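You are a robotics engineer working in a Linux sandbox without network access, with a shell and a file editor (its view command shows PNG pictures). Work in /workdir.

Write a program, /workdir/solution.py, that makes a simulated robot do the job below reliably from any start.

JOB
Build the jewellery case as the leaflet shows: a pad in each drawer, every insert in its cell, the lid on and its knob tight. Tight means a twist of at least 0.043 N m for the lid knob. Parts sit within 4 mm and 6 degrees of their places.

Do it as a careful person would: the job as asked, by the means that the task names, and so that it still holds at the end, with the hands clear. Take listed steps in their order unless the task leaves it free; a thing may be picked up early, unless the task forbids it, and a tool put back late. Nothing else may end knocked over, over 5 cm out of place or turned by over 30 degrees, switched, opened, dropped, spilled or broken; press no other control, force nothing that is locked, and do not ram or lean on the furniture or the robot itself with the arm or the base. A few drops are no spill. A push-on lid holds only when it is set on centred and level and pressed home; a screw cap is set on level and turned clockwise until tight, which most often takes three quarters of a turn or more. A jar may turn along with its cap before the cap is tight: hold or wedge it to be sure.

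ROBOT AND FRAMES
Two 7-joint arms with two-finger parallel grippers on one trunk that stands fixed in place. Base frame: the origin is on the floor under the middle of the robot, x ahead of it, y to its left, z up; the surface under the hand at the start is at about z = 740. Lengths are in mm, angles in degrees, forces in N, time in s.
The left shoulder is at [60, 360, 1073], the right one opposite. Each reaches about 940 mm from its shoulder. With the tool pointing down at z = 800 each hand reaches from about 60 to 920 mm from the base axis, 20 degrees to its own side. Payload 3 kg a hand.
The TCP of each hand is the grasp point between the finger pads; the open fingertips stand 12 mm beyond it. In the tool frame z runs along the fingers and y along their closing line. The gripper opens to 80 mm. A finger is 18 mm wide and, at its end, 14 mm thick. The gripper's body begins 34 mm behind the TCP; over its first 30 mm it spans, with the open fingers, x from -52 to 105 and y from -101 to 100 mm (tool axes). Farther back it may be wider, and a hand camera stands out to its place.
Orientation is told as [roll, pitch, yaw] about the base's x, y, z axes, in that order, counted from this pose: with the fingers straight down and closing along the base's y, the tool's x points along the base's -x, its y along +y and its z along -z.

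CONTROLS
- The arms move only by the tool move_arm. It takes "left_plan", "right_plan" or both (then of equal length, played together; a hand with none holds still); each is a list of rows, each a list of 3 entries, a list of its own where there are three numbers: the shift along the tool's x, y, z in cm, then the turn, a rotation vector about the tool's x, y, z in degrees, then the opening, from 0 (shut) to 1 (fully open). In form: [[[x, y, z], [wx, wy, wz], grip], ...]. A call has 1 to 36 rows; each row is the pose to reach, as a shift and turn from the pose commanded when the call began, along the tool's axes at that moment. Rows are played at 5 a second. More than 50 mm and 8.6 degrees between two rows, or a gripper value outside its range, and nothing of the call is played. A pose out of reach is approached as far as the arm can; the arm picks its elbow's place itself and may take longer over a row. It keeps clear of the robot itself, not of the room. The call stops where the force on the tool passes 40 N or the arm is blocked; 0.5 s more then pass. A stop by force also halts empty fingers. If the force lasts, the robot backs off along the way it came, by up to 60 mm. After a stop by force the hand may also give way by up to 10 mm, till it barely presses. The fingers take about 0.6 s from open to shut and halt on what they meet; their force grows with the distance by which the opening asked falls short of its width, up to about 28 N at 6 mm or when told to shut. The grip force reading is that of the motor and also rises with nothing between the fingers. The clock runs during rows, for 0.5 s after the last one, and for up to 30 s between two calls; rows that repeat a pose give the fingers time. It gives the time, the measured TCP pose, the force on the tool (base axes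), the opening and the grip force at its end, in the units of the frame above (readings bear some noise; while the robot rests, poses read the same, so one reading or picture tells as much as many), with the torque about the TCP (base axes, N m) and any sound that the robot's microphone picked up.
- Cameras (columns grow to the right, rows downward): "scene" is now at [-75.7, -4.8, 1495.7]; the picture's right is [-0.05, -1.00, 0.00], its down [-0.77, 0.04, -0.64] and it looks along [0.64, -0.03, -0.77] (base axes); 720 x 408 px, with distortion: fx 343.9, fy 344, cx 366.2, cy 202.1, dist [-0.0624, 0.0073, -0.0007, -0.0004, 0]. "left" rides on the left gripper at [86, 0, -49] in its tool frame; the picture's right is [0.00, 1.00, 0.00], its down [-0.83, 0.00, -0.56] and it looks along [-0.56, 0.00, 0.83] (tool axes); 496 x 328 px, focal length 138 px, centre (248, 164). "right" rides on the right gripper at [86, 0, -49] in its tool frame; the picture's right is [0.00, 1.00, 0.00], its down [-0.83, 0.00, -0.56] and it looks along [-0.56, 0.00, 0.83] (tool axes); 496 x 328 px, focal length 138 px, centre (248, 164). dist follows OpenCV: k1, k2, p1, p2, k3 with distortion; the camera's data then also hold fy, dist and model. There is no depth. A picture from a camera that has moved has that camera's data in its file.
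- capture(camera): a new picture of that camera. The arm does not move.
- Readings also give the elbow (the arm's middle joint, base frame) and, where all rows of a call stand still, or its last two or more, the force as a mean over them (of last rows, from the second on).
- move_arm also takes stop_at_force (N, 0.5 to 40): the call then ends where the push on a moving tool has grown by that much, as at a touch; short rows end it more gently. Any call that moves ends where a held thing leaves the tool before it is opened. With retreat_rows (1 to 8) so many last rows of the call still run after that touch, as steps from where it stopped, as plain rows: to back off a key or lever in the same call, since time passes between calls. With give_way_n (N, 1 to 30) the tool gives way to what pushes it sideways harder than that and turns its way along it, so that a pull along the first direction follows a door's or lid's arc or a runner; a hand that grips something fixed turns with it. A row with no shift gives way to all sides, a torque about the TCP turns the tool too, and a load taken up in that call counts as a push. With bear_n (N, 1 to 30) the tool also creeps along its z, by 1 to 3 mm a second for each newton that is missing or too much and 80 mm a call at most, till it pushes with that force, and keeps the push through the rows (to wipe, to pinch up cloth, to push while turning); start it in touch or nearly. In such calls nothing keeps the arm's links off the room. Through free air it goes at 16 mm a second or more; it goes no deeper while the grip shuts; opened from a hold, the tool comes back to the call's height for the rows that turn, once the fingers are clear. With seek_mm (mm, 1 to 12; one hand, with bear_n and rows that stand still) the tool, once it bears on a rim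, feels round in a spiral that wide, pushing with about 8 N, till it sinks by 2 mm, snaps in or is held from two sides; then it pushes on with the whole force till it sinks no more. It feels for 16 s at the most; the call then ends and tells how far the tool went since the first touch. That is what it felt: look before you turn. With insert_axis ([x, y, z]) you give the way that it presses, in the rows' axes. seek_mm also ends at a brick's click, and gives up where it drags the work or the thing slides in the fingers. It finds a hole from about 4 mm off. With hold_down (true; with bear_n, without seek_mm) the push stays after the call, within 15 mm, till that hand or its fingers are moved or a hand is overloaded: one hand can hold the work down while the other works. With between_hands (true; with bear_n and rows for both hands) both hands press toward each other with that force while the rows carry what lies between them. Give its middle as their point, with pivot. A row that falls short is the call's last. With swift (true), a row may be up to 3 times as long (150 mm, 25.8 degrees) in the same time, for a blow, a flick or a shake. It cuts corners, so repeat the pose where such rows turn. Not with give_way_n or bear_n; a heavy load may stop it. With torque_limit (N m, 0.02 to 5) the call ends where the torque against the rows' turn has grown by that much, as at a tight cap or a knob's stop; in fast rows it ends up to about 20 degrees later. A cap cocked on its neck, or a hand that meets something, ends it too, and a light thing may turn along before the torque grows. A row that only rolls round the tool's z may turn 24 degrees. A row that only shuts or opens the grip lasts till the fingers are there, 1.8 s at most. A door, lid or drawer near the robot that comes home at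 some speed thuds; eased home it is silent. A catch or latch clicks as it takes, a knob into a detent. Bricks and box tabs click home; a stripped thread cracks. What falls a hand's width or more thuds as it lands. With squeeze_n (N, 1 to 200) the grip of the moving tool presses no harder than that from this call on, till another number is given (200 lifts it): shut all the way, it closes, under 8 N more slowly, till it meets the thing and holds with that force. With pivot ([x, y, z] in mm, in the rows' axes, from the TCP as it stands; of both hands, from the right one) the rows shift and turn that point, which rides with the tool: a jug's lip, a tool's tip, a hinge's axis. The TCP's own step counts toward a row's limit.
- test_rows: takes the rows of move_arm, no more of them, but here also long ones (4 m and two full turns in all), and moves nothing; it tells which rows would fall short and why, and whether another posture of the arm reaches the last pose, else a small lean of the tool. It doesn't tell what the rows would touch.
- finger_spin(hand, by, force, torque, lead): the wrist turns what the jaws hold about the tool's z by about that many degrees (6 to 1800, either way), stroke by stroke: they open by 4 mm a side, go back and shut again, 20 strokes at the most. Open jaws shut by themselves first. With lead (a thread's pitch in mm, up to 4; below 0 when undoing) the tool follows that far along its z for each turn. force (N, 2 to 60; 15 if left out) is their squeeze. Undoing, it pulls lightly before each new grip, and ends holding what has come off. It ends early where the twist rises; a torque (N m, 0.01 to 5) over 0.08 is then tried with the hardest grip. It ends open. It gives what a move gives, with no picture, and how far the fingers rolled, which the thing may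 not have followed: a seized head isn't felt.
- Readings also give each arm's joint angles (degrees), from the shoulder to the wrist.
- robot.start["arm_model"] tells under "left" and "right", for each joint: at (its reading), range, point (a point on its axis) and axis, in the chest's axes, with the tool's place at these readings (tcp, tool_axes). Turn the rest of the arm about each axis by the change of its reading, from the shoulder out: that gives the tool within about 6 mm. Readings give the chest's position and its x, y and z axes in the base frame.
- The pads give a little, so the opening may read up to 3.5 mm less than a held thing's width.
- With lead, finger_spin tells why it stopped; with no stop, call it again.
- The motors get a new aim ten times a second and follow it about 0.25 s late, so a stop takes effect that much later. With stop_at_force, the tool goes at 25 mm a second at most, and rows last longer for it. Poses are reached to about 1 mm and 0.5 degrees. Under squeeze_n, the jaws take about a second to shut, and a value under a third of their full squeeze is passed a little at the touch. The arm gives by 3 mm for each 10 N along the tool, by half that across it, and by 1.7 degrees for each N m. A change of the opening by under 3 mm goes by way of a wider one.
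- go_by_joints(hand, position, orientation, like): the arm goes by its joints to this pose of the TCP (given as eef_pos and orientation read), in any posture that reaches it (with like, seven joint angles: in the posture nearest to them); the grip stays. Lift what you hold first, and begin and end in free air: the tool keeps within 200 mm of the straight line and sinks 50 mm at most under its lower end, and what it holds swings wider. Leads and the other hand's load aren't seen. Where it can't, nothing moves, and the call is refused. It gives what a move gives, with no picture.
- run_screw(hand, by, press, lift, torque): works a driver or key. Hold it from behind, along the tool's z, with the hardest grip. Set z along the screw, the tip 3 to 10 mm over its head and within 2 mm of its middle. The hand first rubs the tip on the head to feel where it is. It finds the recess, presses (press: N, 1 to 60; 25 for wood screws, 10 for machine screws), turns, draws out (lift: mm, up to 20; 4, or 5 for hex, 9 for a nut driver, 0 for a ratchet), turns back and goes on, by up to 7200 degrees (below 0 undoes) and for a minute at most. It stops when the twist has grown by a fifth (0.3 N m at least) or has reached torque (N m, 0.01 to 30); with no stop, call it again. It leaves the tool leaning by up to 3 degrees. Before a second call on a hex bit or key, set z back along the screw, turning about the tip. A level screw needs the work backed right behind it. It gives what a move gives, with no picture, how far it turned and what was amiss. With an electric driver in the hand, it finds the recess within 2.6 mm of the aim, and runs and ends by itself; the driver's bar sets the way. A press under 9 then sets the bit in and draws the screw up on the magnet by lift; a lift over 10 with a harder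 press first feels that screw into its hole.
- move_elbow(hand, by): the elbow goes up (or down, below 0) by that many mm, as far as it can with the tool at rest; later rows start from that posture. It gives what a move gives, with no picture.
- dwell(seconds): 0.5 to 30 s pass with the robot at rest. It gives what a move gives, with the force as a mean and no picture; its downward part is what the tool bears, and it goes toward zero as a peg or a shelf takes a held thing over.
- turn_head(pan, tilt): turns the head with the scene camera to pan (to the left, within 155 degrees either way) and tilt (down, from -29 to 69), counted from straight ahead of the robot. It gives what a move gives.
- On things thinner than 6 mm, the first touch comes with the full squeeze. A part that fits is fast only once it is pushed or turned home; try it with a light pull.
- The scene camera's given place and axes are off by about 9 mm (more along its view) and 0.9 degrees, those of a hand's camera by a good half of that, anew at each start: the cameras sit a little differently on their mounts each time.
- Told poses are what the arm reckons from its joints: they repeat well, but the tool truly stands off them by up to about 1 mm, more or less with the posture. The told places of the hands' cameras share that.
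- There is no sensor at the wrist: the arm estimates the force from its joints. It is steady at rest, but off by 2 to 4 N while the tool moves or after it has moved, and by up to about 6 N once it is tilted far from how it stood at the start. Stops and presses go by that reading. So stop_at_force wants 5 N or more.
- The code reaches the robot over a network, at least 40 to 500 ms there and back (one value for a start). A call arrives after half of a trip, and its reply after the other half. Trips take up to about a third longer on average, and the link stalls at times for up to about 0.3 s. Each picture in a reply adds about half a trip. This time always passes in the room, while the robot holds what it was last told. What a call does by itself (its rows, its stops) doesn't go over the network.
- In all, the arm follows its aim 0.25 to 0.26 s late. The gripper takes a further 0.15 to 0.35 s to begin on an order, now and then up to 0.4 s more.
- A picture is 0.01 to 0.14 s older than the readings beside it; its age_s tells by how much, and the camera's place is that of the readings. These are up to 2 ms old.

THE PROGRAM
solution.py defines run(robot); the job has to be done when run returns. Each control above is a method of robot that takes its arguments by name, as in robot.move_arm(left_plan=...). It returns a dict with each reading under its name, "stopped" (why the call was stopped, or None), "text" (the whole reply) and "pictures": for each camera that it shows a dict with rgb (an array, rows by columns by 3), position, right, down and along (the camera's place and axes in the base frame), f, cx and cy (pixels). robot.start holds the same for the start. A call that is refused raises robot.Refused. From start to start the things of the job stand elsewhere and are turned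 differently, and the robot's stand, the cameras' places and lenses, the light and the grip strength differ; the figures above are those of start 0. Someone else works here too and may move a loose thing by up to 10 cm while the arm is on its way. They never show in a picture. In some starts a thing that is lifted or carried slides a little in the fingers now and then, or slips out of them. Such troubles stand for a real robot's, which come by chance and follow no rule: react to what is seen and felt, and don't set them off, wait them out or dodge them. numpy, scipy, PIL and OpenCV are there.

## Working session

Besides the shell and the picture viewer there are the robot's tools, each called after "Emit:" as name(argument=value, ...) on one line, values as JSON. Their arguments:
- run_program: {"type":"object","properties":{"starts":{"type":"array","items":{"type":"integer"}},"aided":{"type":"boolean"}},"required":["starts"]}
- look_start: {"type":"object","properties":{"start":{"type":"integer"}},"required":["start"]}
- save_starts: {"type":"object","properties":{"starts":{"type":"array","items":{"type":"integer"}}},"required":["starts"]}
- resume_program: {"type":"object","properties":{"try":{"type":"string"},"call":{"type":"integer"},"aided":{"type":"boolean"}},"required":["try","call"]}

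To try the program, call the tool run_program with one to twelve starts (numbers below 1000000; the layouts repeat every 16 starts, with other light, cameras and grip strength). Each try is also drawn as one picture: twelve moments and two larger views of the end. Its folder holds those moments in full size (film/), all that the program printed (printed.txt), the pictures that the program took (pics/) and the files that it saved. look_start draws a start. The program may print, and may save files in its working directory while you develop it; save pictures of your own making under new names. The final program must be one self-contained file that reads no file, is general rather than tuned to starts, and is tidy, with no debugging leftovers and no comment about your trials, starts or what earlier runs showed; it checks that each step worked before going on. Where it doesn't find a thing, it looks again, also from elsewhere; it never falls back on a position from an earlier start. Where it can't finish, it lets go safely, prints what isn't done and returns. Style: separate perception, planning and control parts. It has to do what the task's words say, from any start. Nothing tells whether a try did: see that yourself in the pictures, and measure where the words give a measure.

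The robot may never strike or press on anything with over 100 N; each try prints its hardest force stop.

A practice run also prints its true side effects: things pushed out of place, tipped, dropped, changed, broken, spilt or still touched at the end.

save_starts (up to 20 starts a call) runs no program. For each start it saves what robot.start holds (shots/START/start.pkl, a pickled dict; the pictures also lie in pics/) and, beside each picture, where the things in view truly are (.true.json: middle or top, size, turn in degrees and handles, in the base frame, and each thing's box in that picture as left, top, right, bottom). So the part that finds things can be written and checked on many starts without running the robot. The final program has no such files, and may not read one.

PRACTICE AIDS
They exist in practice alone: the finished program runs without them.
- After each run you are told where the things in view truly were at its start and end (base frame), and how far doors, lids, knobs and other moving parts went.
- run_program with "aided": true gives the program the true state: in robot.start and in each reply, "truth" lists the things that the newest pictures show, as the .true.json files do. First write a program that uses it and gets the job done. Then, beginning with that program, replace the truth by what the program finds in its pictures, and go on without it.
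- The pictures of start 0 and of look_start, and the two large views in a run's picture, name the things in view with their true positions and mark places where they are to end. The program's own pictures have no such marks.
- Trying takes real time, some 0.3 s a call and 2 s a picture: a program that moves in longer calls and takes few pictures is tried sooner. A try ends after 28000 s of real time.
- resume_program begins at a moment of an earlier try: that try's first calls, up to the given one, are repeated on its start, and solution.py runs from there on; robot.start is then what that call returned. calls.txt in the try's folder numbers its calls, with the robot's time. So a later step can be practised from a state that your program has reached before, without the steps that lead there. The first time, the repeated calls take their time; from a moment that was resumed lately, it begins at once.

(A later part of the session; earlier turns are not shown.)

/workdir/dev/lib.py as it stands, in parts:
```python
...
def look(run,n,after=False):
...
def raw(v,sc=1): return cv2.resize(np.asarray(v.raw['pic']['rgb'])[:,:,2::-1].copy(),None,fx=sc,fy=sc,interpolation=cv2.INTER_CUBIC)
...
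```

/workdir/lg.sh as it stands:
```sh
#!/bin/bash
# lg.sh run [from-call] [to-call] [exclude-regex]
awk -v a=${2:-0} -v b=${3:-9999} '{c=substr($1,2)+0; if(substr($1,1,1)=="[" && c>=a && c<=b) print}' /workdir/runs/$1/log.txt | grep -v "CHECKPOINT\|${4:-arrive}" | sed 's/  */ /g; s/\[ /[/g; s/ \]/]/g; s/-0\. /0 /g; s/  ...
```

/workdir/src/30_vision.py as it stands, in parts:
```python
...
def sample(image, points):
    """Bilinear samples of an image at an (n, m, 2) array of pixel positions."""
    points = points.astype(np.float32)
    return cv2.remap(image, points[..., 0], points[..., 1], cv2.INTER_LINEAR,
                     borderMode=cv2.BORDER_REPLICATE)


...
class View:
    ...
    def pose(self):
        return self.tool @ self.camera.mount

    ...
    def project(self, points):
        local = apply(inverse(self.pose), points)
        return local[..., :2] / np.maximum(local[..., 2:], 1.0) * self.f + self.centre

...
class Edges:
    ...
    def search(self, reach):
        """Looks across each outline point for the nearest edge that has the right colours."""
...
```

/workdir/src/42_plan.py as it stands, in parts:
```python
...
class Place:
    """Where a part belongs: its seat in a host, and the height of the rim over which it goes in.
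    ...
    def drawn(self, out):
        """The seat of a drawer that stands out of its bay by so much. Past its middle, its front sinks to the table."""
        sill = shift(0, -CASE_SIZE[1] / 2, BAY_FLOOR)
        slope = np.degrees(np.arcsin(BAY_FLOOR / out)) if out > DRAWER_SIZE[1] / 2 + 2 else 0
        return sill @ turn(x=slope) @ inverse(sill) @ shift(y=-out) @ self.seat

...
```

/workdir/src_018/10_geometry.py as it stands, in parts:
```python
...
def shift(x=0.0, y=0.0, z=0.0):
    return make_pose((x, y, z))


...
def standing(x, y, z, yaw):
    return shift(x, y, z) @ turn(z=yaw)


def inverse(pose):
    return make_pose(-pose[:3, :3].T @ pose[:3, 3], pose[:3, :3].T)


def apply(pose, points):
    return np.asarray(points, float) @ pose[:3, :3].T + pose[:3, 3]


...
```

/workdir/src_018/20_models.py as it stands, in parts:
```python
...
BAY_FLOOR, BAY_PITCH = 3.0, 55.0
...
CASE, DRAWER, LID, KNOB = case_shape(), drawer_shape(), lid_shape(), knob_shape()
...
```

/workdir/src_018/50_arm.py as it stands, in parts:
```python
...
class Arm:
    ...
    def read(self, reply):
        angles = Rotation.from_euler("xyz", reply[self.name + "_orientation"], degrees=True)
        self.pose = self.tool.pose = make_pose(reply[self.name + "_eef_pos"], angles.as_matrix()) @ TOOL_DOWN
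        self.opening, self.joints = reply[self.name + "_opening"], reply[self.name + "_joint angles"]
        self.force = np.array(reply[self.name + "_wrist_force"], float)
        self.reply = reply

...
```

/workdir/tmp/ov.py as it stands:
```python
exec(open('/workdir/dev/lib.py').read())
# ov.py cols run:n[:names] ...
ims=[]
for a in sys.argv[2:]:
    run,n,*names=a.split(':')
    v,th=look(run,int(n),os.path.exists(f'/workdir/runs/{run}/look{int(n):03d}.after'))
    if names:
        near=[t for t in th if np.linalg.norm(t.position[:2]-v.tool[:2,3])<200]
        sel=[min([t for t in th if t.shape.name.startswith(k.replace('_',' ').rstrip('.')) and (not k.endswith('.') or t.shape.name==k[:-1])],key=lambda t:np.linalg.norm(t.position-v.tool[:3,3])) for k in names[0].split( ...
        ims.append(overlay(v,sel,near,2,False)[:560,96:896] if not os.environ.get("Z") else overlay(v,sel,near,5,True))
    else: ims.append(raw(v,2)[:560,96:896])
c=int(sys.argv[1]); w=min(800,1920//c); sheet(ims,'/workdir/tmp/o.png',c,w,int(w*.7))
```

Emit:
run_program(starts=[20,21,22,25,26,27,28,29,30,31,16,18], aided=true)

```text
start 20: the program ran to its end; ended at 362 s after 161 calls; force stops 0; side effects: none; picture: runs/019_start20/film.png
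truly, at the start (base frame, mm): jewellery case middle [707.0, -214.0, 774.0], turned -1.0 degrees; small drawer middle [507.0, -23.0, 755.0], turned -89.0 degrees; drawer pad middle [759.0, -14.0, 748.0], turned -172.0 degrees; small drawer middle [651.0, -87.0, 755.0], turned -91.0 degrees; drawer pad middle [635.0, 77.0, 748.0], turned 172.0 degrees; small drawer middle [478.0, 251.0, 755.0], turned -103.0 degrees; drawer pad middle [818.0, 170.0, 748.0], turned -9.0 degrees; long divider middle [633.0, 336.0, 759.0], turned 2.0 degrees; short divider middle [634.0, 304.0, 759.0], turned 2.0 degrees; short divider middle [635.0, 272.0, 759.0], turned 2.0 degrees; ring roll middle [698.0, -606.0, 748.0], turned -132.0 degrees; ring roll middle [693.0, -382.0, 748.0], turned 30.0 degrees; ring roll middle [567.0, -187.0, 748.0], turned 1.0 degrees; watch pillow middle [466.0, -255.0, 753.0], turned -138.0 degrees; stud pad middle [599.0, -404.0, 748.0], turned 49.0 degrees; watch pillow middle [524.0, -132.0, 753.0], turned 89.0 degrees
truly, at the end (base frame, mm): jewellery case middle [579.0, 120.0, 774.0], turned 105.0 degrees; small drawer middle [507.0, -23.0, 755.0], turned -89.0 degrees; drawer pad middle [513.0, -23.0, 750.0], turned 92.0 degrees; small drawer middle [585.0, 121.0, 759.0], turned 106.0 degrees; drawer pad middle [484.0, 250.0, 750.0], turned -104.0 degrees; small drawer middle [478.0, 251.0, 755.0], turned -103.0 degrees; long divider middle [633.0, 336.0, 759.0], turned 2.0 degrees; short divider middle [634.0, 304.0, 759.0], turned 2.0 degrees; short divider middle [635.0, 272.0, 759.0], turned 2.0 degrees; ring roll middle [698.0, -606.0, 748.0], turned -132.0 degrees; ring roll middle [693.0, -382.0, 748.0], turned 30.0 degrees;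 ring roll middle [567.0, -187.0, 748.0], turned 1.0 degrees; watch pillow middle [466.0, -255.0, 753.0], turned -138.0 degrees; stud pad middle [599.0, -404.0, 748.0], turned 49.0 degrees; watch pillow middle [524.0, -132.0, 753.0], turned 89.0 degrees; stud pad middle [452.0, -124.0, 748.0], turned 110.0 degrees
<run_path>.Stuck: the drawer can't be moved

start 21: the program ran to its end; ended at 749 s after 317 calls; force stops 0; side effects: none; picture: runs/019_start21/film.png
truly, at the start (base frame, mm): jewellery case middle [768.0, 106.0, 774.0], turned 85.0 degrees; small drawer middle [622.0, 206.0, 755.0], turned 72.0 degrees; drawer pad middle [699.0, 404.0, 748.0], turned 44.0 degrees; small drawer middle [493.0, 295.0, 755.0], turned -92.0 degrees; drawer pad middle [754.0, 276.0, 748.0], turned 133.0 degrees; small drawer middle [533.0, 372.0, 755.0], turned -86.0 degrees; drawer pad middle [598.0, 50.0, 748.0], turned 111.0 degrees; long divider middle [520.0, 527.0, 759.0], turned 9.0 degrees; short divider middle [525.0, 496.0, 759.0], turned 9.0 degrees; short divider middle [530.0, 464.0, 759.0], turned 9.0 degrees; ring roll middle [518.0, -250.0, 748.0], turned 162.0 degrees; ring roll middle [804.0, -367.0, 748.0], turned 136.0 degrees; ring roll middle [553.0, -70.0, 748.0], turned -113.0 degrees; watch pillow middle [463.0, 113.0, 753.0], turned 49.0 degrees; stud pad middle [481.0, -96.0, 748.0], turned -39.0 degrees; watch pillow middle [491.0, -175.0, 753.0], turned -168.0 degrees
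truly, at the end (base frame, mm): jewellery case middle [601.0, -22.0, 774.0], turned 165.0 degrees; small drawer middle [603.0, -16.0, 759.0], turned 165.0 degrees; small drawer middle [656.0, -30.0, 759.0], turned 165.0 degrees; small drawer middle [550.0, -1.0, 759.0], turned 164.0 degrees; drawer pad middle [775.0, 470.0, 748.0], turned 30.0 degrees; long divider middle [601.0, -22.0, 793.0], turned 165.0 degrees; short divider middle [627.0, -29.0, 793.0], turned -105.0 degrees; short divider middle [576.0, -15.0, 793.0], turned -106.0 degrees; ring roll middle [631.0, -190.0, 748.0], turned 163.0 degrees; ring roll middle [795.0, -365.0, 748.0], turned 116.0 degrees; ring roll middle [568.0, -136.0, 748.0], turned -62.0 degrees; watch pillow middle [463.0, 113.0, 753.0], turned 49.0 degrees; stud pad middle [481.0, -96.0, 748.0], turned -39.0 degrees; watch pillow middle [491.0, -175.0, 753.0], turned -168.0 degrees; stud pad middle [550.0, -365.0, 748.0], turned -95.0 degrees; window lid middle [744.0, -194.0, 750.0], turned 61.0 degrees
ValueError: min() iterable argument is empty

start 22: the program ran to its end; ended at 981 s after 487 calls; force stops 0; side effects: none; picture: runs/019_start22/film.png
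truly, at the start (base frame, mm): jewellery case middle [446.0, -12.0, 774.0], turned 106.0 degrees; small drawer middle [431.0, 162.0, 755.0], turned -113.0 degrees; drawer pad middle [711.0, 87.0, 748.0], turned -172.0 degrees; small drawer middle [488.0, 281.0, 755.0], turned -129.0 degrees; drawer pad middle [606.0, -8.0, 748.0], turned -26.0 degrees; small drawer middle [364.0, 307.0, 755.0], turned -179.0 degrees; drawer pad middle [617.0, 228.0, 748.0], turned 35.0 degrees; long divider middle [477.0, 461.0, 759.0], turned 4.0 degrees; short divider middle [479.0, 429.0, 759.0], turned 4.0 degrees; short divider middle [482.0, 397.0, 759.0], turned 4.0 degrees; ring roll middle [393.0, -412.0, 748.0], turned 84.0 degrees; ring roll middle [639.0, -435.0, 748.0], turned -37.0 degrees; ring roll middle [342.0, -295.0, 748.0], turned -150.0 degrees; watch pillow middle [464.0, -214.0, 753.0], turned -133.0 degrees; stud pad middle [704.0, -14.0, 748.0], turned 80.0 degrees; watch pillow middle [377.0, -211.0, 753.0], turned 128.0 degrees
truly, at the end (base frame, mm): jewellery case middle [399.0, -82.0, 774.0], turned -180.0 degrees; small drawer middle [343.0, -75.0, 759.0], turned -180.0 degrees; small drawer middle [398.0, -75.0, 759.0], turned -180.0 degrees; small drawer middle [453.0, -75.0, 759.0], turned -180.0 degrees; long divider middle [398.0, -82.0, 793.0], turned 180.0 degrees; short divider middle [425.0, -81.0, 793.0], turned -90.0 degrees; short divider middle [372.0, -82.0, 793.0], turned -90.0 degrees; ring roll middle [399.0, -311.0, 748.0], turned 44.0 degrees; ring roll middle [526.0, -236.0, 748.0], turned 80.0 degrees; ring roll middle [492.0, -243.0, 748.0], turned -135.0 degrees; watch pillow middle [418.0, -163.0, 763.0], turned 179.0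 degrees; stud pad middle [415.0, 13.0, 748.0], turned 158.0 degrees; watch pillow middle [338.0, -199.0, 753.0], turned 157.0 degrees; stud pad middle [579.0, -29.0, 748.0], turned 138.0 degrees; window lid middle [538.0, -67.0, 794.0], turned -36.0 degrees; lid knob middle [446.0, -334.0, 751.0], turned -121.0 degrees
<run_path>.Stuck: the lid is nowhere to be seen

start 25: the program ran to its end; ended at 767 s after 383 calls; force stops 0; side effects: none; picture: runs/019_start25/film.png
truly, at the start (base frame, mm): jewellery case middle [729.0, -62.0, 774.0], turned -82.0 degrees; small drawer middle [564.0, -113.0, 755.0], turned 90.0 degrees; drawer pad middle [773.0, 88.0, 748.0], turned -87.0 degrees; small drawer middle [531.0, 102.0, 755.0], turned -139.0 degrees; drawer pad middle [745.0, 200.0, 748.0], turned 141.0 degrees; small drawer middle [482.0, 234.0, 755.0], turned -80.0 degrees; drawer pad middle [744.0, 311.0, 748.0], turned -82.0 degrees; long divider middle [496.0, 412.0, 759.0], turned 6.0 degrees; short divider middle [499.0, 381.0, 759.0], turned 6.0 degrees; short divider middle [503.0, 349.0, 759.0], turned 6.0 degrees; ring roll middle [488.0, -358.0, 748.0], turned -91.0 degrees; ring roll middle [686.0, -512.0, 748.0], turned -44.0 degrees; ring roll middle [646.0, -406.0, 748.0], turned -60.0 degrees; watch pillow middle [463.0, -9.0, 753.0], turned 169.0 degrees; stud pad middle [640.0, -202.0, 748.0], turned -109.0 degrees; watch pillow middle [608.0, -288.0, 753.0], turned -36.0 degrees
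truly, at the end (base frame, mm): jewellery case middle [499.0, -39.0, 774.0], turned 0.0 degrees; drawer pad middle [773.0, 88.0, 748.0], turned -87.0 degrees; small drawer middle [526.0, 109.0, 755.0], turned -140.0 degrees; drawer pad middle [530.0, 104.0, 750.0], turned -140.0 degrees; long divider middle [641.0, 60.0, 755.0], turned 8.0 degrees; short divider middle [499.0, 382.0, 759.0], turned 6.0 degrees; short divider middle [621.0, 244.0, 741.0], turned -20.0 degrees; ring roll middle [448.0, -50.0, 787.0], turned 1.0 degrees; ring roll middle [688.0, -457.0, 748.0], turned -133.0 degrees; ring roll middle [590.0, -362.0, 748.0], turned -48.0 degrees; watch pillow middle [472.0, 171.0, 763.0], turned -142.0 degrees; stud pad middle [666.0, -139.0, 748.0], turned -95.0 degrees; watch pillow middle [608.0, -288.0, 753.0], turned -36.0 degrees; stud pad middle [500.0, -63.0, 787.0], turned -179.0 degrees; window lid middle [754.0, -263.0, 750.0], turned -92.0 degrees; lid knob middle [478.0, -464.0, 751.0], turned -43.0 degrees
ValueError: min() iterable argument is empty

start 26: the program ran to its end; ended at 312 s after 148 calls; force stops 0; side effects: none; picture: runs/019_start26/film.png
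truly, at the start (base frame, mm): jewellery case middle [732.0, -2.0, 774.0], turned -115.0 degrees; small drawer middle [532.0, 120.0, 755.0], turned 174.0 degrees; drawer pad middle [640.0, 159.0, 748.0], turned -86.0 degrees; small drawer middle [498.0, 267.0, 755.0], turned -99.0 degrees; drawer pad middle [669.0, 237.0, 748.0], turned 81.0 degrees; small drawer middle [463.0, 398.0, 755.0], turned -18.0 degrees; drawer pad middle [832.0, 339.0, 748.0], turned 125.0 degrees; long divider middle [601.0, 479.0, 759.0], turned -7.0 degrees; short divider middle [597.0, 448.0, 759.0], turned -7.0 degrees; short divider middle [593.0, 416.0, 759.0], turned -7.0 degrees; ring roll middle [562.0, -22.0, 748.0], turned -115.0 degrees; ring roll middle [478.0, -218.0, 748.0], turned 20.0 degrees; ring roll middle [465.0, -133.0, 748.0], turned -78.0 degrees; watch pillow middle [565.0, -105.0, 753.0], turned -128.0 degrees; stud pad middle [553.0, -270.0, 748.0], turned -50.0 degrees; watch pillow middle [659.0, -325.0, 753.0], turned -73.0 degrees
truly, at the end (base frame, mm): jewellery case middle [499.0, 61.0, 774.0], turned 90.0 degrees; small drawer middle [702.0, 369.0, 755.0], turned 150.0 degrees; drawer pad middle [699.0, 364.0, 750.0], turned -30.0 degrees; small drawer middle [498.0, 267.0, 755.0], turned -99.0 degrees; drawer pad middle [503.0, 266.0, 750.0], turned 81.0 degrees; small drawer middle [506.0, 62.0, 759.0], turned 90.0 degrees; long divider middle [601.0, 479.0, 759.0], turned -7.0 degrees; short divider middle [597.0, 448.0, 759.0], turned -7.0 degrees; short divider middle [593.0, 416.0, 759.0], turned -7.0 degrees; ring roll middle [503.0, -77.0, 748.0], turned -135.0 degrees; ring roll middle [478.0, -218.0, 748.0], turned 20.0 degrees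; ring roll middle [465.0, -133.0, 748.0], turned -78.0 degrees; watch pillow middle [565.0, -105.0, 753.0], turned -128.0 degrees; stud pad middle [553.0, -270.0, 748.0], turned -50.0 degrees; watch pillow middle [659.0, -325.0, 753.0], turned -73.0 degrees; stud pad middle [756.0, -345.0, 748.0], turned 28.0 degrees
<run_path>.Stuck: the drawer can't be moved

start 27: the program ran to its end; ended at 486 s after 202 calls; force stops 0; side effects: none; picture: runs/019_start27/film.png
truly, at the start (base frame, mm): jewellery case middle [653.0, -131.0, 774.0], turned -165.0 degrees; small drawer middle [493.0, 16.0, 755.0], turned -89.0 degrees; drawer pad middle [628.0, 46.0, 748.0], turned -80.0 degrees; small drawer middle [481.0, 106.0, 755.0], turned -87.0 degrees; drawer pad middle [729.0, 38.0, 748.0], turned -177.0 degrees; small drawer middle [428.0, 181.0, 755.0], turned -94.0 degrees; drawer pad middle [751.0, 211.0, 748.0], turned 3.0 degrees; long divider middle [551.0, 317.0, 759.0], turned -8.0 degrees; short divider middle [546.0, 285.0, 759.0], turned -8.0 degrees; short divider middle [542.0, 254.0, 759.0], turned -8.0 degrees; ring roll middle [430.0, -433.0, 748.0], turned 121.0 degrees; ring roll middle [568.0, -487.0, 748.0], turned -128.0 degrees; ring roll middle [700.0, -566.0, 748.0], turned -168.0 degrees; watch pillow middle [432.0, -268.0, 753.0], turned 76.0 degrees; stud pad middle [511.0, -296.0, 748.0], turned -76.0 degrees; watch pillow middle [522.0, -583.0, 753.0], turned 42.0 degrees
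truly, at the end (base frame, mm): jewellery case middle [537.0, -138.0, 774.0], turned 105.0 degrees; small drawer middle [492.0, 16.0, 755.0], turned -89.0 degrees; drawer pad middle [538.0, -138.0, 754.0], turned -74.0 degrees; small drawer middle [558.0, -190.0, 759.0], turned 105.0 degrees; drawer pad middle [497.0, 16.0, 750.0], turned 91.0 degrees; small drawer middle [543.0, -136.0, 759.0], turned 105.0 degrees; drawer pad middle [553.0, -191.0, 754.0], turned 105.0 degrees; long divider middle [551.0, 317.0, 759.0], turned -8.0 degrees; short divider middle [546.0, 285.0, 759.0], turned -8.0 degrees; short divider middle [542.0, 254.0, 759.0], turned -8.0 degrees; ring roll middle [430.0, -433.0, 748.0], turned 121.0 degrees; watch pillow middle [432.0, -268.0, 753.0], turned 76.0 degrees; stud pad middle [511.0, -296.0, 748.0], turned -76.0 degrees; stud pad middle [416.0, -119.0, 748.0], turned 178.0 degrees; window lid middle [657.0, -347.0, 750.0], turned 100.0 degrees; ring box lid middle [561.0, 653.0, 750.0], turned 7.0 degrees
<run_path>.Stuck: the drawer is nowhere to be seen

start 28: the program ran to its end; ended at 328 s after 161 calls; force stops 0; side effects: none; picture: runs/019_start28/film.png
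truly, at the start (base frame, mm): jewellery case middle [789.0, 56.0, 774.0], turned -167.0 degrees; small drawer middle [576.0, 74.0, 755.0], turned 31.0 degrees; drawer pad middle [851.0, 194.0, 748.0], turned -84.0 degrees; small drawer middle [545.0, 207.0, 755.0], turned -109.0 degrees; drawer pad middle [702.0, 215.0, 748.0], turned -93.0 degrees; small drawer middle [489.0, 356.0, 755.0], turned -166.0 degrees; drawer pad middle [767.0, 352.0, 748.0], turned -73.0 degrees; long divider middle [598.0, 451.0, 759.0], turned 5.0 degrees; short divider middle [601.0, 419.0, 759.0], turned 5.0 degrees; short divider middle [604.0, 387.0, 759.0], turned 5.0 degrees; ring roll middle [614.0, -62.0, 748.0], turned 37.0 degrees; ring roll middle [602.0, -137.0, 748.0], turned -128.0 degrees; ring roll middle [503.0, -340.0, 748.0], turned -8.0 degrees; watch pillow middle [613.0, -238.0, 753.0], turned 171.0 degrees; stud pad middle [790.0, -447.0, 748.0], turned 95.0 degrees; watch pillow middle [713.0, -333.0, 753.0], turned 76.0 degrees
truly, at the end (base frame, mm): jewellery case middle [538.0, 59.0, 774.0], turned -179.0 degrees; small drawer middle [537.0, 65.0, 759.0], turned -179.0 degrees; drawer pad middle [490.0, 351.0, 750.0], turned -166.0 degrees; small drawer middle [730.0, 194.0, 755.0], turned 0.0 degrees; small drawer middle [489.0, 356.0, 755.0], turned -166.0 degrees; drawer pad middle [730.0, 200.0, 750.0], turned 180.0 degrees; long divider middle [598.0, 451.0, 759.0], turned 5.0 degrees; short divider middle [601.0, 419.0, 759.0], turned 5.0 degrees; short divider middle [604.0, 387.0, 759.0], turned 5.0 degrees; ring roll middle [614.0, -62.0, 748.0], turned 37.0 degrees; ring roll middle [602.0, -137.0, 748.0], turned -128.0 degrees; ring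 roll middle [503.0, -340.0, 748.0], turned -8.0 degrees; watch pillow middle [613.0, -238.0, 753.0], turned 171.0 degrees; stud pad middle [790.0, -447.0, 748.0], turned 95.0 degrees; watch pillow middle [713.0, -333.0, 753.0], turned 76.0 degrees; stud pad middle [571.0, -321.0, 748.0], turned -89.0 degrees
<run_path>.Stuck: the drawer can't be moved

start 29: the program ran to its end; ended at 632 s after 327 calls; force stops 0; side effects: none; picture: runs/019_start29/film.png
truly, at the start (base frame, mm): jewellery case middle [756.0, 11.0, 774.0], turned 28.0 degrees; small drawer middle [626.0, 158.0, 755.0], turned -77.0 degrees; drawer pad middle [496.0, -11.0, 748.0], turned -10.0 degrees; small drawer middle [556.0, 243.0, 755.0], turned -88.0 degrees; drawer pad middle [782.0, 220.0, 748.0], turned -71.0 degrees; small drawer middle [612.0, 328.0, 755.0], turned -96.0 degrees; drawer pad middle [848.0, 310.0, 748.0], turned 88.0 degrees; long divider middle [711.0, 462.0, 759.0], turned 9.0 degrees; short divider middle [716.0, 430.0, 759.0], turned 9.0 degrees; short divider middle [721.0, 399.0, 759.0], turned 9.0 degrees; ring roll middle [586.0, -41.0, 748.0], turned -86.0 degrees; ring roll middle [683.0, -242.0, 748.0], turned -109.0 degrees; ring roll middle [768.0, -181.0, 748.0], turned 92.0 degrees; watch pillow middle [561.0, -274.0, 753.0], turned -17.0 degrees; stud pad middle [604.0, -169.0, 748.0], turned -9.0 degrees; watch pillow middle [555.0, -428.0, 753.0], turned 134.0 degrees
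truly, at the end (base frame, mm): jewellery case middle [539.0, -22.0, 774.0], turned -180.0 degrees; small drawer middle [484.0, -15.0, 759.0], turned -180.0 degrees; drawer pad middle [848.0, 310.0, 748.0], turned 88.0 degrees; long divider middle [613.0, 227.0, 741.0], turned -82.0 degrees; short divider middle [640.0, 51.0, 741.0], turned -72.0 degrees; short divider middle [702.0, 341.0, 741.0], turned -1.0 degrees; ring roll middle [666.0, -114.0, 748.0], turned -67.0 degrees; ring roll middle [708.0, -165.0, 748.0], turned -126.0 degrees; ring roll middle [671.0, -51.0, 748.0], turned 32.0 degrees; watch pillow middle [561.0, -274.0, 753.0], turned -17.0 degrees; stud pad middle [604.0, -169.0, 748.0], turned -9.0 degrees; watch pillow middle [555.0, -428.0, 753.0], turned 134.0 degrees; stud pad middle [646.0, -387.0, 748.0], turned 87.0 degrees; window lid middle [871.0, -242.0, 750.0], turned 97.0 degrees; lid knob middle [496.0, -330.0, 751.0], turned 55.0 degrees; ring box lid middle [661.0, 803.0, 750.0], turned 7.0 degrees
ValueError: min() iterable argument is empty

start 30: the program ran to its end; ended at 885 s after 418 calls; force stops 0; side effects: none; picture: runs/019_start30/film.png
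truly, at the start (base frame, mm): jewellery case middle [711.0, -164.0, 774.0], turned -93.0 degrees; small drawer middle [440.0, 75.0, 755.0], turned 171.0 degrees; drawer pad middle [735.0, 80.0, 748.0], turned -9.0 degrees; small drawer middle [501.0, -108.0, 755.0], turned -14.0 degrees; drawer pad middle [624.0, 162.0, 748.0], turned 97.0 degrees; small drawer middle [463.0, 238.0, 755.0], turned -140.0 degrees; drawer pad middle [623.0, 6.0, 748.0], turned 164.0 degrees; long divider middle [627.0, 308.0, 759.0], turned 6.0 degrees; short divider middle [631.0, 276.0, 759.0], turned 6.0 degrees; short divider middle [634.0, 245.0, 759.0], turned 6.0 degrees; ring roll middle [573.0, -561.0, 748.0], turned 109.0 degrees; ring roll middle [506.0, -572.0, 748.0], turned -48.0 degrees; ring roll middle [792.0, -347.0, 748.0], turned -125.0 degrees; watch pillow middle [456.0, -311.0, 753.0], turned 103.0 degrees; stud pad middle [584.0, -246.0, 748.0], turned -162.0 degrees; watch pillow middle [493.0, -461.0, 753.0], turned 93.0 degrees
truly, at the end (base frame, mm): jewellery case middle [581.0, -18.0, 774.0], turned -44.0 degrees; small drawer middle [616.0, -61.0, 759.0], turned -44.0 degrees; small drawer middle [577.0, -23.0, 759.0], turned -44.0 degrees; small drawer middle [536.0, 16.0, 759.0], turned -44.0 degrees; drawer pad middle [774.0, 214.0, 748.0], turned 90.0 degrees; long divider middle [581.0, -18.0, 793.0], turned -44.0 degrees; short divider middle [562.0, 0.0, 793.0], turned 46.0 degrees; short divider middle [600.0, -36.0, 793.0], turned 46.0 degrees; ring roll middle [537.0, -451.0, 748.0], turned 56.0 degrees; ring roll middle [518.0, -116.0, 748.0], turned 103.0 degrees; ring roll middle [514.0, -11.0, 787.0], turned 136.0 degrees; watch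 pillow middle [456.0, -311.0, 753.0], turned 103.0 degrees; stud pad middle [538.0, -87.0, 764.0], turned -61.0 degrees; watch pillow middle [493.0, -461.0, 753.0], turned 93.0 degrees; stud pad middle [531.0, -265.0, 748.0], turned 117.0 degrees; window lid middle [649.0, -399.0, 750.0], turned -119.0 degrees
ValueError: min() iterable argument is empty

start 31: the program ran to its end; ended at 475 s after 207 calls; force stops 0; side effects: none; picture: runs/019_start31/film.png
truly, at the start (base frame, mm): jewellery case middle [745.0, -22.0, 774.0], turned -23.0 degrees; small drawer middle [501.0, 86.0, 755.0], turned -93.0 degrees; drawer pad middle [541.0, -20.0, 748.0], turned -50.0 degrees; small drawer middle [618.0, 181.0, 755.0], turned -89.0 degrees; drawer pad middle [720.0, 300.0, 748.0], turned -109.0 degrees; small drawer middle [460.0, 286.0, 755.0], turned -154.0 degrees; drawer pad middle [759.0, 153.0, 748.0], turned 7.0 degrees; long divider middle [587.0, 431.0, 759.0], turned 1.0 degrees; short divider middle [587.0, 399.0, 759.0], turned 1.0 degrees; short divider middle [588.0, 367.0, 759.0], turned 1.0 degrees; ring roll middle [521.0, -235.0, 748.0], turned -17.0 degrees; ring roll middle [651.0, -411.0, 748.0], turned -116.0 degrees; ring roll middle [583.0, -505.0, 748.0], turned 158.0 degrees; watch pillow middle [590.0, -159.0, 753.0], turned -176.0 degrees; stud pad middle [512.0, -394.0, 748.0], turned 140.0 degrees; watch pillow middle [485.0, -156.0, 753.0], turned 168.0 degrees
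truly, at the end (base frame, mm): jewellery case middle [495.0, 21.0, 774.0], turned 91.0 degrees; small drawer middle [780.0, 396.0, 755.0], turned 90.0 degrees; drawer pad middle [774.0, 396.0, 750.0], turned 90.0 degrees; small drawer middle [503.0, -33.0, 759.0], turned 91.0 degrees; small drawer middle [502.0, 22.0, 759.0], turned 91.0 degrees; drawer pad middle [498.0, -33.0, 754.0], turned 91.0 degrees; long divider middle [587.0, 431.0, 759.0], turned 1.0 degrees; short divider middle [587.0, 399.0, 759.0], turned 1.0 degrees; short divider middle [588.0, 367.0, 759.0], turned 1.0 degrees; ring roll middle [521.0, -235.0, 748.0], turned -17.0 degrees; ring roll middle [651.0, -411.0, 748.0], turned -116.0 degrees; ring roll middle [583.0, -505.0, 748.0], turned 158.0 degrees; watch pillow middle [590.0, -159.0, 753.0], turned -176.0 degrees; stud pad middle [512.0, -394.0, 748.0], turned 140.0 degrees; watch pillow middle [485.0, -156.0, 753.0], turned 168.0 degrees; stud pad middle [836.0, -421.0, 748.0], turned -47.0 degrees
<run_path>.Stuck: the drawer can't be moved

start 16: the program ran to its end; ended at 958 s after 476 calls; force stops 0; side effects: none; picture: runs/019_start16/film.png
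truly, at the start (base frame, mm): jewellery case middle [618.0, -116.0, 774.0], turned 87.0 degrees; small drawer middle [503.0, -53.0, 755.0], turned 10.0 degrees; drawer pad middle [677.0, 41.0, 748.0], turned -125.0 degrees; small drawer middle [399.0, 27.0, 755.0], turned -15.0 degrees; drawer pad middle [642.0, 149.0, 748.0], turned 88.0 degrees; small drawer middle [456.0, 169.0, 755.0], turned 158.0 degrees; drawer pad middle [613.0, 236.0, 748.0], turned 100.0 degrees; long divider middle [542.0, 378.0, 759.0], turned 1.0 degrees; short divider middle [543.0, 346.0, 759.0], turned 1.0 degrees; short divider middle [544.0, 314.0, 759.0], turned 1.0 degrees; ring roll middle [659.0, -529.0, 748.0], turned -32.0 degrees; ring roll middle [406.0, -405.0, 748.0], turned -30.0 degrees; ring roll middle [524.0, -454.0, 748.0], turned 70.0 degrees; watch pillow middle [410.0, -89.0, 753.0], turned 120.0 degrees; stud pad middle [469.0, -321.0, 748.0], turned -170.0 degrees; watch pillow middle [486.0, -207.0, 753.0], turned -3.0 degrees
truly, at the end (base frame, mm): jewellery case middle [621.0, -103.0, 774.0], turned -134.0 degrees; small drawer middle [655.0, -59.0, 759.0], turned -134.0 degrees; small drawer middle [578.0, -138.0, 759.0], turned -134.0 degrees; small drawer middle [617.0, -98.0, 759.0], turned -134.0 degrees; long divider middle [621.0, -103.0, 793.0], turned -134.0 degrees; short divider middle [640.0, -84.0, 793.0], turned -44.0 degrees; short divider middle [603.0, -122.0, 793.0], turned -44.0 degrees; ring roll middle [637.0, -526.0, 748.0], turned 0.0 degrees; ring roll middle [392.0, -345.0, 748.0], turned -23.0 degrees; ring roll middle [649.0, -56.0, 787.0], turned -134.0 degrees; watch pillow middle [489.0, -51.0, 753.0], turned 92.0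 degrees; stud pad middle [670.0, -221.0, 748.0], turned -141.0 degrees; watch pillow middle [603.0, -158.0, 792.0], turned 46.0 degrees; stud pad middle [566.0, -123.0, 787.0], turned -134.0 degrees; window lid middle [728.0, -350.0, 750.0], turned -113.0 degrees; lid knob middle [651.0, -358.0, 753.0], turned 74.0 degrees

start 18: the program ran to its end; ended at 750 s after 371 calls; force stops 0; side effects: none; picture: runs/019_start18/film.png
truly, at the start (base frame, mm): jewellery case middle [752.0, 15.0, 774.0], turned 171.0 degrees; small drawer middle [496.0, 66.0, 755.0], turned 115.0 degrees; drawer pad middle [630.0, 166.0, 748.0], turned -90.0 degrees; small drawer middle [501.0, 194.0, 755.0], turned -88.0 degrees; drawer pad middle [575.0, -124.0, 748.0], turned 152.0 degrees; small drawer middle [539.0, 297.0, 755.0], turned -97.0 degrees; drawer pad middle [802.0, 175.0, 748.0], turned 140.0 degrees; long divider middle [667.0, 429.0, 759.0], turned -3.0 degrees; short divider middle [665.0, 397.0, 759.0], turned -3.0 degrees; short divider middle [663.0, 365.0, 759.0], turned -3.0 degrees; ring roll middle [449.0, -491.0, 748.0], turned -78.0 degrees; ring roll middle [767.0, -393.0, 748.0], turned -104.0 degrees; ring roll middle [441.0, -195.0, 748.0], turned 121.0 degrees; watch pillow middle [607.0, -427.0, 753.0], turned 170.0 degrees; stud pad middle [451.0, -35.0, 748.0], turned 33.0 degrees; watch pillow middle [547.0, -255.0, 753.0], turned -99.0 degrees
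truly, at the end (base frame, mm): jewellery case middle [580.0, 40.0, 774.0], turned -90.0 degrees; small drawer middle [573.0, 96.0, 759.0], turned -90.0 degrees; small drawer middle [502.0, 194.0, 755.0], turned -88.0 degrees; drawer pad middle [507.0, 194.0, 750.0], turned -88.0 degrees; small drawer middle [573.0, -15.0, 759.0], turned -90.0 degrees; long divider middle [715.0, 279.0, 741.0], turned -30.0 degrees; short divider middle [711.0, 147.0, 741.0], turned -1.0 degrees; short divider middle [698.0, 320.0, 743.0], turned -3.0 degrees; ring roll middle [567.0, 33.0, 787.0], turned 71.0 degrees; ring roll middle [777.0, -75.0, 748.0], turned 164.0 degrees; ring roll middle [540.0, 93.0, 787.0], turned -90.0 degrees; watch pillow middle [607.0, -427.0, 753.0], turned 170.0 degrees; stud pad middle [519.0, -75.0, 748.0], turned 42.0 degrees; watch pillow middle [547.0, -255.0, 753.0], turned -99.0 degrees; stud pad middle [554.0, 42.0, 803.0], turned 90.0 degrees; window lid middle [706.0, -212.0, 750.0], turned -83.0 degrees
ValueError: min() iterable argument is empty
```

```bash
cd /workdir; for s in 20 26 28 31 27; do echo == $s; W=150 ./lg.sh 019_start$s 0 999 "JOINTS\|arrive\|TRUE\|feel" | tail -17 | grep -v EXC; done; tail -12 runs/019_start21/log.txt | cut -c1-200
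```

```text
== 20
141 drawer in [0.47 -75.72 4.59] [0.5 0.4 -0.1] None
145 standing case 0.77 [0.66 0.15 0 0 0 0.37] v26
145 measure drawer 0.90 [-0.21 -0.1 0.01 0 0 -0.17] v26
145 out 73.85 73.93
148 grip drawer 49.30 50.40 7.30
149 drawer in [0.3 -30.99 5.04] [0.4 0.5 -0.3] None
153 standing case 0.76 [-0.22 -0.26 0 0 0 0.08] v27
153 measure drawer 0.64 [-0.01 0.7 0.01 0 0 -0.01] v27
153 out 28.73 28.03
159 standing case 0.75 [-0.09 1.53 0 0 0 0.03] v28
159 measure drawer 0.16 [0. 3.07 0 0 0 0.] v28
159 among drawer 0.16 [578.21 119. 743.] v28
161 standing drawer 0.82 [2.25 1.62 0 0 0 -2.44] v29
161 fill a drawer in its bay None
161 aside drawer None
161 cpu 27.01
== 26
128 drawer in [0.79 -76.38 4.59] [-0.5 -2.4 -2.9] None
132 standing case 0.69 [0.19 -0.31 0 0 0 0.23] v30
132 measure drawer 0.90 [-0.06 -1.03 0.15 0 0 -0.03] v30
132 out 74.05 75.06
135 grip drawer 49.20 50.40 8.40
136 drawer in [0.76 -33.85 4.35] [1.5 -1. -1.2] None
140 standing case 0.68 [-0.02 0.01 0 0 0 -0.05] v31
140 measure drawer 0.69 [0.1 1.53 0.02 0 0 0.06] v31
140 out 31.86 30.33
146 standing case 0.77 [0.09 0.94 0 0 0 -0.19] v32
146 measure drawer 0.32 [-0.01 0.76 0 0 0 -0.01] v32
146 among drawer 0.36 [499.58 61.52 743.01] v32
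148 standing drawer 0.45 [3.44 -0.15 0 0 0 -2.71] v33
148 fill a drawer in its bay None
148 aside drawer None
148 cpu 29.52
== 28
141 drawer in [1.26 -75.03 4.41] [1.1 0.5 0.4] None
145 standing case 0.80 [1.61 0.08 0 0 0 1.16] v27
145 measure drawer 0.43 [-0.42 -1.84 -0.06 0 0 -0.29] v27
145 out 73.04 74.86
148 grip drawer 49.10 50.40 7.50
149 drawer in [-0.05 -32.71 3.3] [-0.5 1.6 0.1] None
153 standing case 0.80 [0.19 0.34 0 0 0 -0.1] v28
153 measure drawer 0.92 [0.03 1.57 0.01 0 0 0.05] v28
153 out 31.05 29.48
159 standing case 0.80 [-0.14 0.38 0 0 0 -0.01] v29
159 measure drawer 0.35 [0.02 1.83 0 0 0 0.02] v29
159 among drawer 0.35 [537.54 58.72 743.] v29
161 standing drawer 0.92 [0.06 -0.34 0 0 0 0.5] v30
161 fill a drawer in its bay None
161 aside drawer None
161 cpu 29.99
== 31
187 drawer in [-54.9 -75.25 3.7] [-0.8 -0.4 -0.8] None
191 standing case 0.80 [1.04 0.73 0 0 0 0.46] v34
191 measure drawer 0.94 [-0.43 -1.79 0.04 0 0 -0.3] v34
191 out 73.52 75.29
194 grip drawer 49.30 50.40 7.00
195 drawer in [-54.99 -33.36 3.87] [0. -1.1 0.5] None
199 standing case 0.82 [0.09 0.55 0 0 0 -0.1] v35
199 measure drawer 0.52 [0.1 1.54 -0.01 0 0 0.08] v35
199 out 32.00 30.46
205 standing case 0.83 [-0.01 -0.1 0 0 0 0.03] v36
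205 measure drawer 0.34 [-0.01 1.67 0 0 0 -0.] v36
205 among drawer 0.36 [496.05 -32.78 743.] v36
207 standing drawer 0.50 [3.18 -0.03 0 0 0 -1.84] v37
207 fill a drawer in its bay None
207 aside drawer None
207 cpu 27.41
== 27
176 out 74.14 73.78
179 grip drawer 49.30 50.40 8.20
180 drawer in [-54.11 -33.42 4.44] [1.6 -1.3 -0.8] None
184 standing case 0.91 [0.45 0.1 0 0 0 0.02] v31
184 measure drawer 0.56 [0.02 0.52 0 0 0 0.03] v31
184 out 31.50 30.98
190 standing case 0.91 [-0.43 0.21 0 0 0 -0.11] v32
190 measure drawer 0.39 [-0.02 2.47 0 0 0 -0.02] v32
190 among drawer 0.37 [554.83 -191.28 743.] v32
193 standing drawer 0.42 [3.6 -0.45 0 0 0 -4.18] v33
193 search drawer ()
195 search drawer ()
197 search drawer ()
200 search drawer ()
202 search drawer ()
202 cpu 27.33
  File "solution.py", line 1995, in build
    self.step(place)
    ~~~~~~~~~^^^^^^^
  File "solution.py", line 1984, in step
    return self.fill(place) if self.sited else self.set_up_case()
           ~~~~~~~~~^^^^^^^
  File "solution.py", line 1969, in fill
    self.make_way(min(blockers or spare, key=place.is_ready_for))
                  ~~~^^^^^^^^^^^^^^^^^^^^^^^^^^^^^^^^^^^^^^^^^^^
ValueError: min() iterable argument is empty

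[317 748] cpu 29.77
```

```bash
cd /workdir && Z=1 python tmp/ov.py 4 019_start20:28:drawer. 019_start26:32:drawer. 019_start28:29:drawer. 019_start27:32:drawer. 019_start28:27:drawer. 019_start31:35:drawer. 019_start20:28 019_start26:32; grep -h "measure drawer \|among" runs/019*/log.txt | awk '{print $5}' | sort | paste -sd' '
```

```text
0.00 0.00 0.16 0.16 0.32 0.34 0.35 0.35 0.36 0.36 0.37 0.39 0.43 0.43 0.46 0.46 0.46 0.50 0.50 0.51 0.52 0.53 0.56 0.56 0.57 0.57 0.62 0.62 0.63 0.64 0.65 0.65 0.66 0.67 0.67 0.68 0.69 0.72 0.72 0.73 0.73 0.73 0.74 0.74 0.74 0.75 0.75 0.76 0.76 0.76 0.79 0.80 0.82 0.82 0.82 0.82 0.82 0.83 0.83 0.84 0.84 0.84 0.85 0.86 0.86 0.86 0.86 0.86 0.87 0.88 0.88 0.88 0.88 0.89 0.89 0.90 0.90 0.90 0.90 0.90 0.90 0.90 0.91 0.91 0.91 0.92 0.92 0.92 0.92 0.92 0.92 0.92 0.93 0.93 0.93 0.93 0.94 0.94 0.94 0.94 0.94 0.96 0.96 0.96 0.96 0.96 0.96 0.97 0.97 0.97 0.97 0.97 0.98 0.98 1.00 1.00 pad pad pad pad pad pad pad pad pad pad pad pad pad pad pad pad pad pad pad pad pad pad pad pad pad pad pad pad pad pad pad pad pad
```

View /workdir/tmp/o.png

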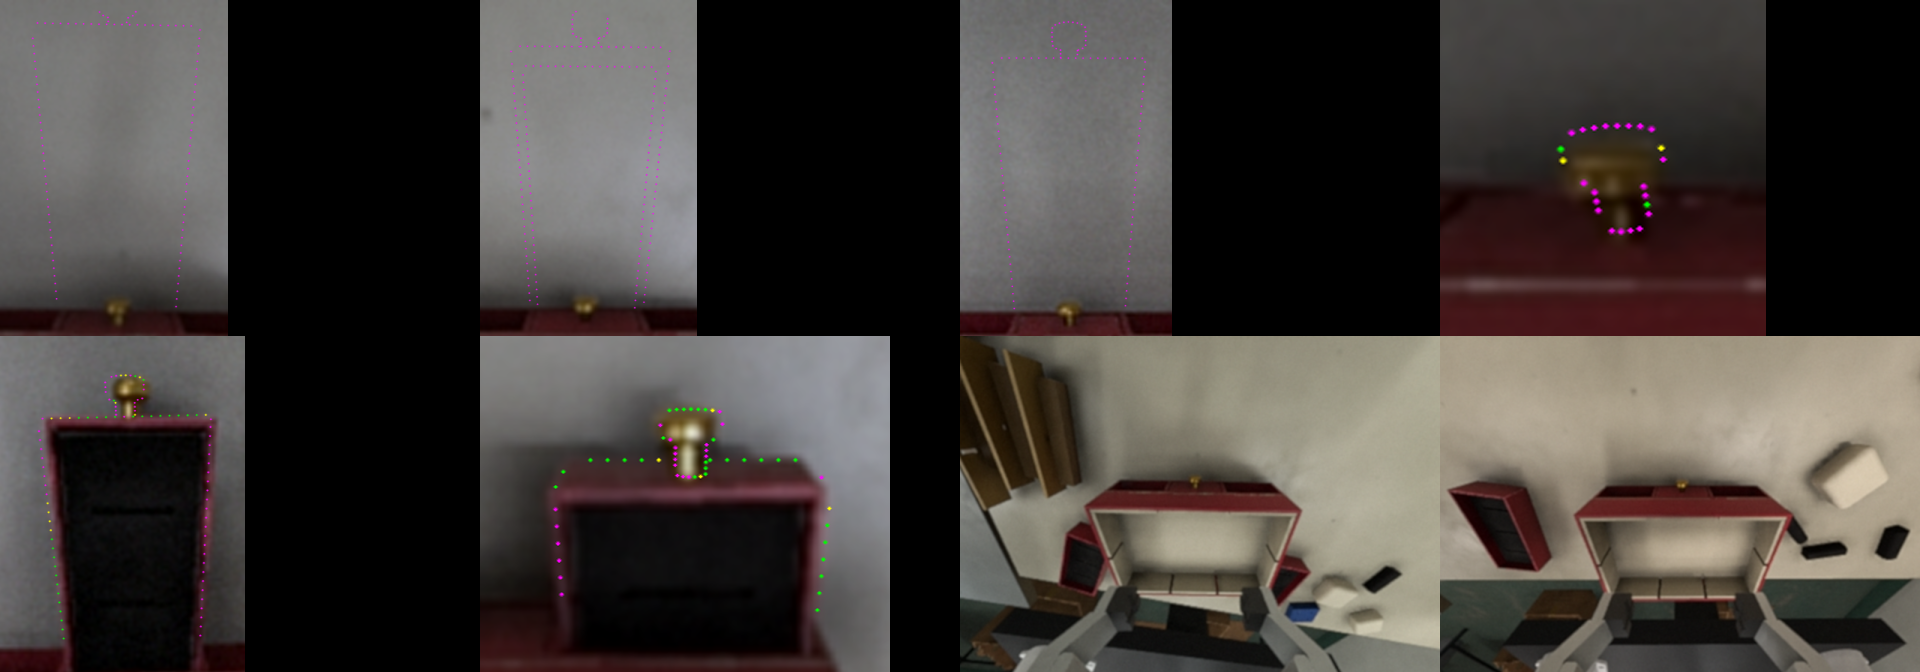

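```bash
cd /workdir && cat > tmp/kn.py <<'E'
exec(open('/workdir/dev/lib.py').read())
import re
for run in sorted(glob.glob('/workdir/runs/019*')):
    run=run.split('/')[-1]; L=open(f'/workdir/runs/{run}/log.txt').read().split('\n'); res=[]
    for i,l in enumerate(L):
        m=re.search(r'measure drawer (\d\S+) .* v(\d+)',l)
        if m and 'standing case' in L[i-1]+L[i-2]:
            v,th=look(run,int(m[2]),True); case=[t for t in th if t.shape is CASE][0]
            tr=v.raw['truth']; tr=tr['things'] if isinstance(tr,dict) else tr
            bay=round(apply(inverse(case.pose),v.tool[:3,3])[0]/55)
            pl=Place('',DRAWER,case,shift(bay*BAY_PITCH,-2,3),0)
            outs=np.arange(-6,96,0.5)
            head=np.array([(x,-61.6,14.7) for x in(-3,0,3)])
            px=np.array([v.project(apply(case.pose@pl.drawn(o),head)) for o in outs])
            prof=ndimage.uniform_filter1d(sample(v.colours['wood'],px).mean(axis=1),9,mode='nearest')
            k=prof.argmax(); w=(prof-0.6*prof[k]).clip(0)*(abs(outs-outs[k])<9); est=(w*outs).sum()/(w.sum()+1e-9)
            tc=[t for t in tr if t['name']=='jewellery case'][0]; T=standing(*tc['centre'][:2],740,tc['yaw'])
            d=[apply(inverse(T),t['centre']) for t in tr if t['name']=='small drawer']; d=[p for p in d if abs(p[0]-bay*55)<8 and p[1]<5]
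            true=-d[0][1]-7.35 if d else np.nan
            res.append(f"{true:.0f}/{est:.1f}({prof[k]:.2f},{prof[abs(outs-est)>14].max():.2f})")
    print(run[-2:],' '.join(res))
E
python tmp/kn.py
```

```text
16 75/72.9(0.97,0.00) 31/27.8(0.99,0.01) -1/-3.0(0.99,0.00) 77/74.5(0.98,0.02) 31/26.5(1.00,0.03) -1/-3.0(1.00,0.00) 76/73.7(0.90,0.00) 32/27.8(0.99,0.01) -1/-3.1(1.00,0.00)
18 77/73.3(0.95,0.00) 33/25.9(0.94,0.00) -0/-3.2(1.00,0.00) 76/73.0(0.99,0.00) 32/25.6(0.93,0.00) -0/-3.2(0.96,0.00)
20 76/72.4(1.00,0.00) 30/25.4(1.00,0.00) -1/-3.0(1.00,0.00)
21 76/73.3(1.00,0.00) 32/27.3(1.00,0.00) -1/-3.0(1.00,0.00) 75/73.5(1.00,0.14) 31/27.1(1.00,0.08) -1/-3.1(1.00,0.00) 74/73.0(0.97,0.04) 31/27.9(1.00,0.00) -1/-3.1(1.00,0.00)
22 76/74.0(0.99,0.04) 31/27.3(1.00,0.11) -0/-2.9(0.99,0.00) 76/73.7(0.98,0.04) 33/27.6(0.99,0.20) -0/-3.0(0.99,0.00) 76/73.3(0.99,0.02) 33/28.2(1.00,0.25) -0/-2.9(0.99,0.00)
25 76/74.3(0.98,0.00) 32/27.8(1.00,0.00) 1/-2.1(1.00,0.00) 74/72.5(0.97,0.00) 31/27.0(0.92,0.00) -1/-3.0(1.00,0.00)
26 76/73.2(1.00,0.00) 32/25.7(0.93,0.00) -0/-2.5(1.00,0.00)
27 75/73.0(1.00,0.00) 31/26.7(1.00,0.00) -1/-2.7(1.00,0.00) 74/72.4(1.00,0.00) 31/27.3(1.00,0.00) -1/-2.7(1.00,0.00)
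28 76/73.1(0.77,0.02) 31/27.1(1.00,0.11) -1/-3.1(1.00,0.00)
29 75/73.5(0.85,0.00) 32/28.6(1.00,0.00) -1/-3.1(1.00,0.00) 76/74.0(1.00,0.00) 32/27.5(0.99,0.00) -0/-3.1(1.00,0.00) 74/72.0(1.00,0.00) 31/27.8(1.00,0.00) -0/-3.1(1.00,0.00)
30 76/74.2(0.99,0.00) 31/27.5(0.98,0.00) -0/-2.9(1.00,0.00) 75/73.2(0.89,0.00) 32/28.4(1.00,0.00) -1/-3.0(1.00,0.00) 75/72.8(0.94,0.00) 32/29.4(0.97,0.00) -2/-3.1(1.00,0.00)
31 76/73.2(1.00,0.00) 31/26.0(0.90,0.00) -0/-2.8(1.00,0.00) 77/73.8(0.99,0.01) 32/27.2(0.84,0.00) -0/-3.0(1.00,0.00)
```

```bash
cd /workdir && python - <<'E'
s=open('tmp/kn.py').read()
s=s.replace("np.arange(-6,96,0.5)","np.arange(-12,100,0.5)").replace("(x,-61.6,14.7) for x in(-3,0,3)","(x,-63.6,12) for x in(-2,0,2)").replace(",9,mode",",5,mode")
s=s.replace("est=(w*outs).sum()/(w.sum()+1e-9)","est=outs[k+np.argmax(prof[k:]<0.5*prof[k])]").replace('''f"{true:.0f}/{est:.1f}({prof[k]:.2f},{prof[abs(outs-est)>14].max():.2f})"''','''f"{true:.0f}/{est:.1f}"''')
open('tmp/kn.py','w').write(s)
E
python tmp/kn.py; grep -h "\] out " runs/019*/log.txt | awk '{printf "%.1f ", $4}'
```

```text
16 75/75.5 31/31.0 -1/-1.0 77/77.5 31/30.5 -1/-0.5 76/76.5 32/31.0 -1/-1.0
18 77/76.0 33/30.0 -0/-1.0 76/76.0 32/30.0 -0/-1.5
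20 76/75.5 30/29.5 -1/-1.0
21 76/76.5 32/31.5 -1/-0.5 75/76.5 31/31.5 -1/-1.0 74/76.0 31/31.5 -1/-1.0
22 76/77.0 31/31.0 -0/-1.0 76/76.5 33/31.5 -0/-1.0 76/76.5 33/32.0 -0/-1.0
25 76/77.0 32/31.0 1/0.5 74/75.0 31/31.0 -1/-1.0
26 76/76.5 32/31.0 -0/0.0
27 75/76.0 31/31.0 -1/0.0 74/75.5 31/32.0 -1/-0.5
28 76/76.0 31/30.0 -1/-1.0
29 75/76.5 32/31.5 -1/-0.5 76/77.0 32/31.0 -0/-1.0 74/75.0 31/31.5 -0/-1.0
30 76/76.5 31/31.0 -0/-0.5 75/76.0 32/32.0 -1/-1.0 75/75.5 32/32.0 -2/-1.0
31 76/76.0 31/30.5 -0/-0.5 77/76.5 32/31.0 -0/-1.0
74.6 31.1 -0.0 74.2 30.7 -1.3 73.9 30.7 -1.4 73.8 31.1 -1.8 73.7 30.9 -1.7 73.8 28.7 74.0 31.4 -1.4 74.3 31.1 -1.2 73.7 31.7 -2.0 74.2 32.0 -2.0 74.0 31.5 -2.2 74.0 32.2 -2.4 73.9 31.4 -1.9 73.0 31.0 -1.2 74.0 31.9 73.9 30.5 -1.4 74.1 31.5 73.0 31.1 74.4 32.0 -1.8 74.5 31.7 -2.6 72.6 31.4 -2.3 73.8 31.7 -0.5 73.4 31.9 -0.6 74.1 31.9 -1.4 73.6 30.8 -0.8 73.5 32.0 
```

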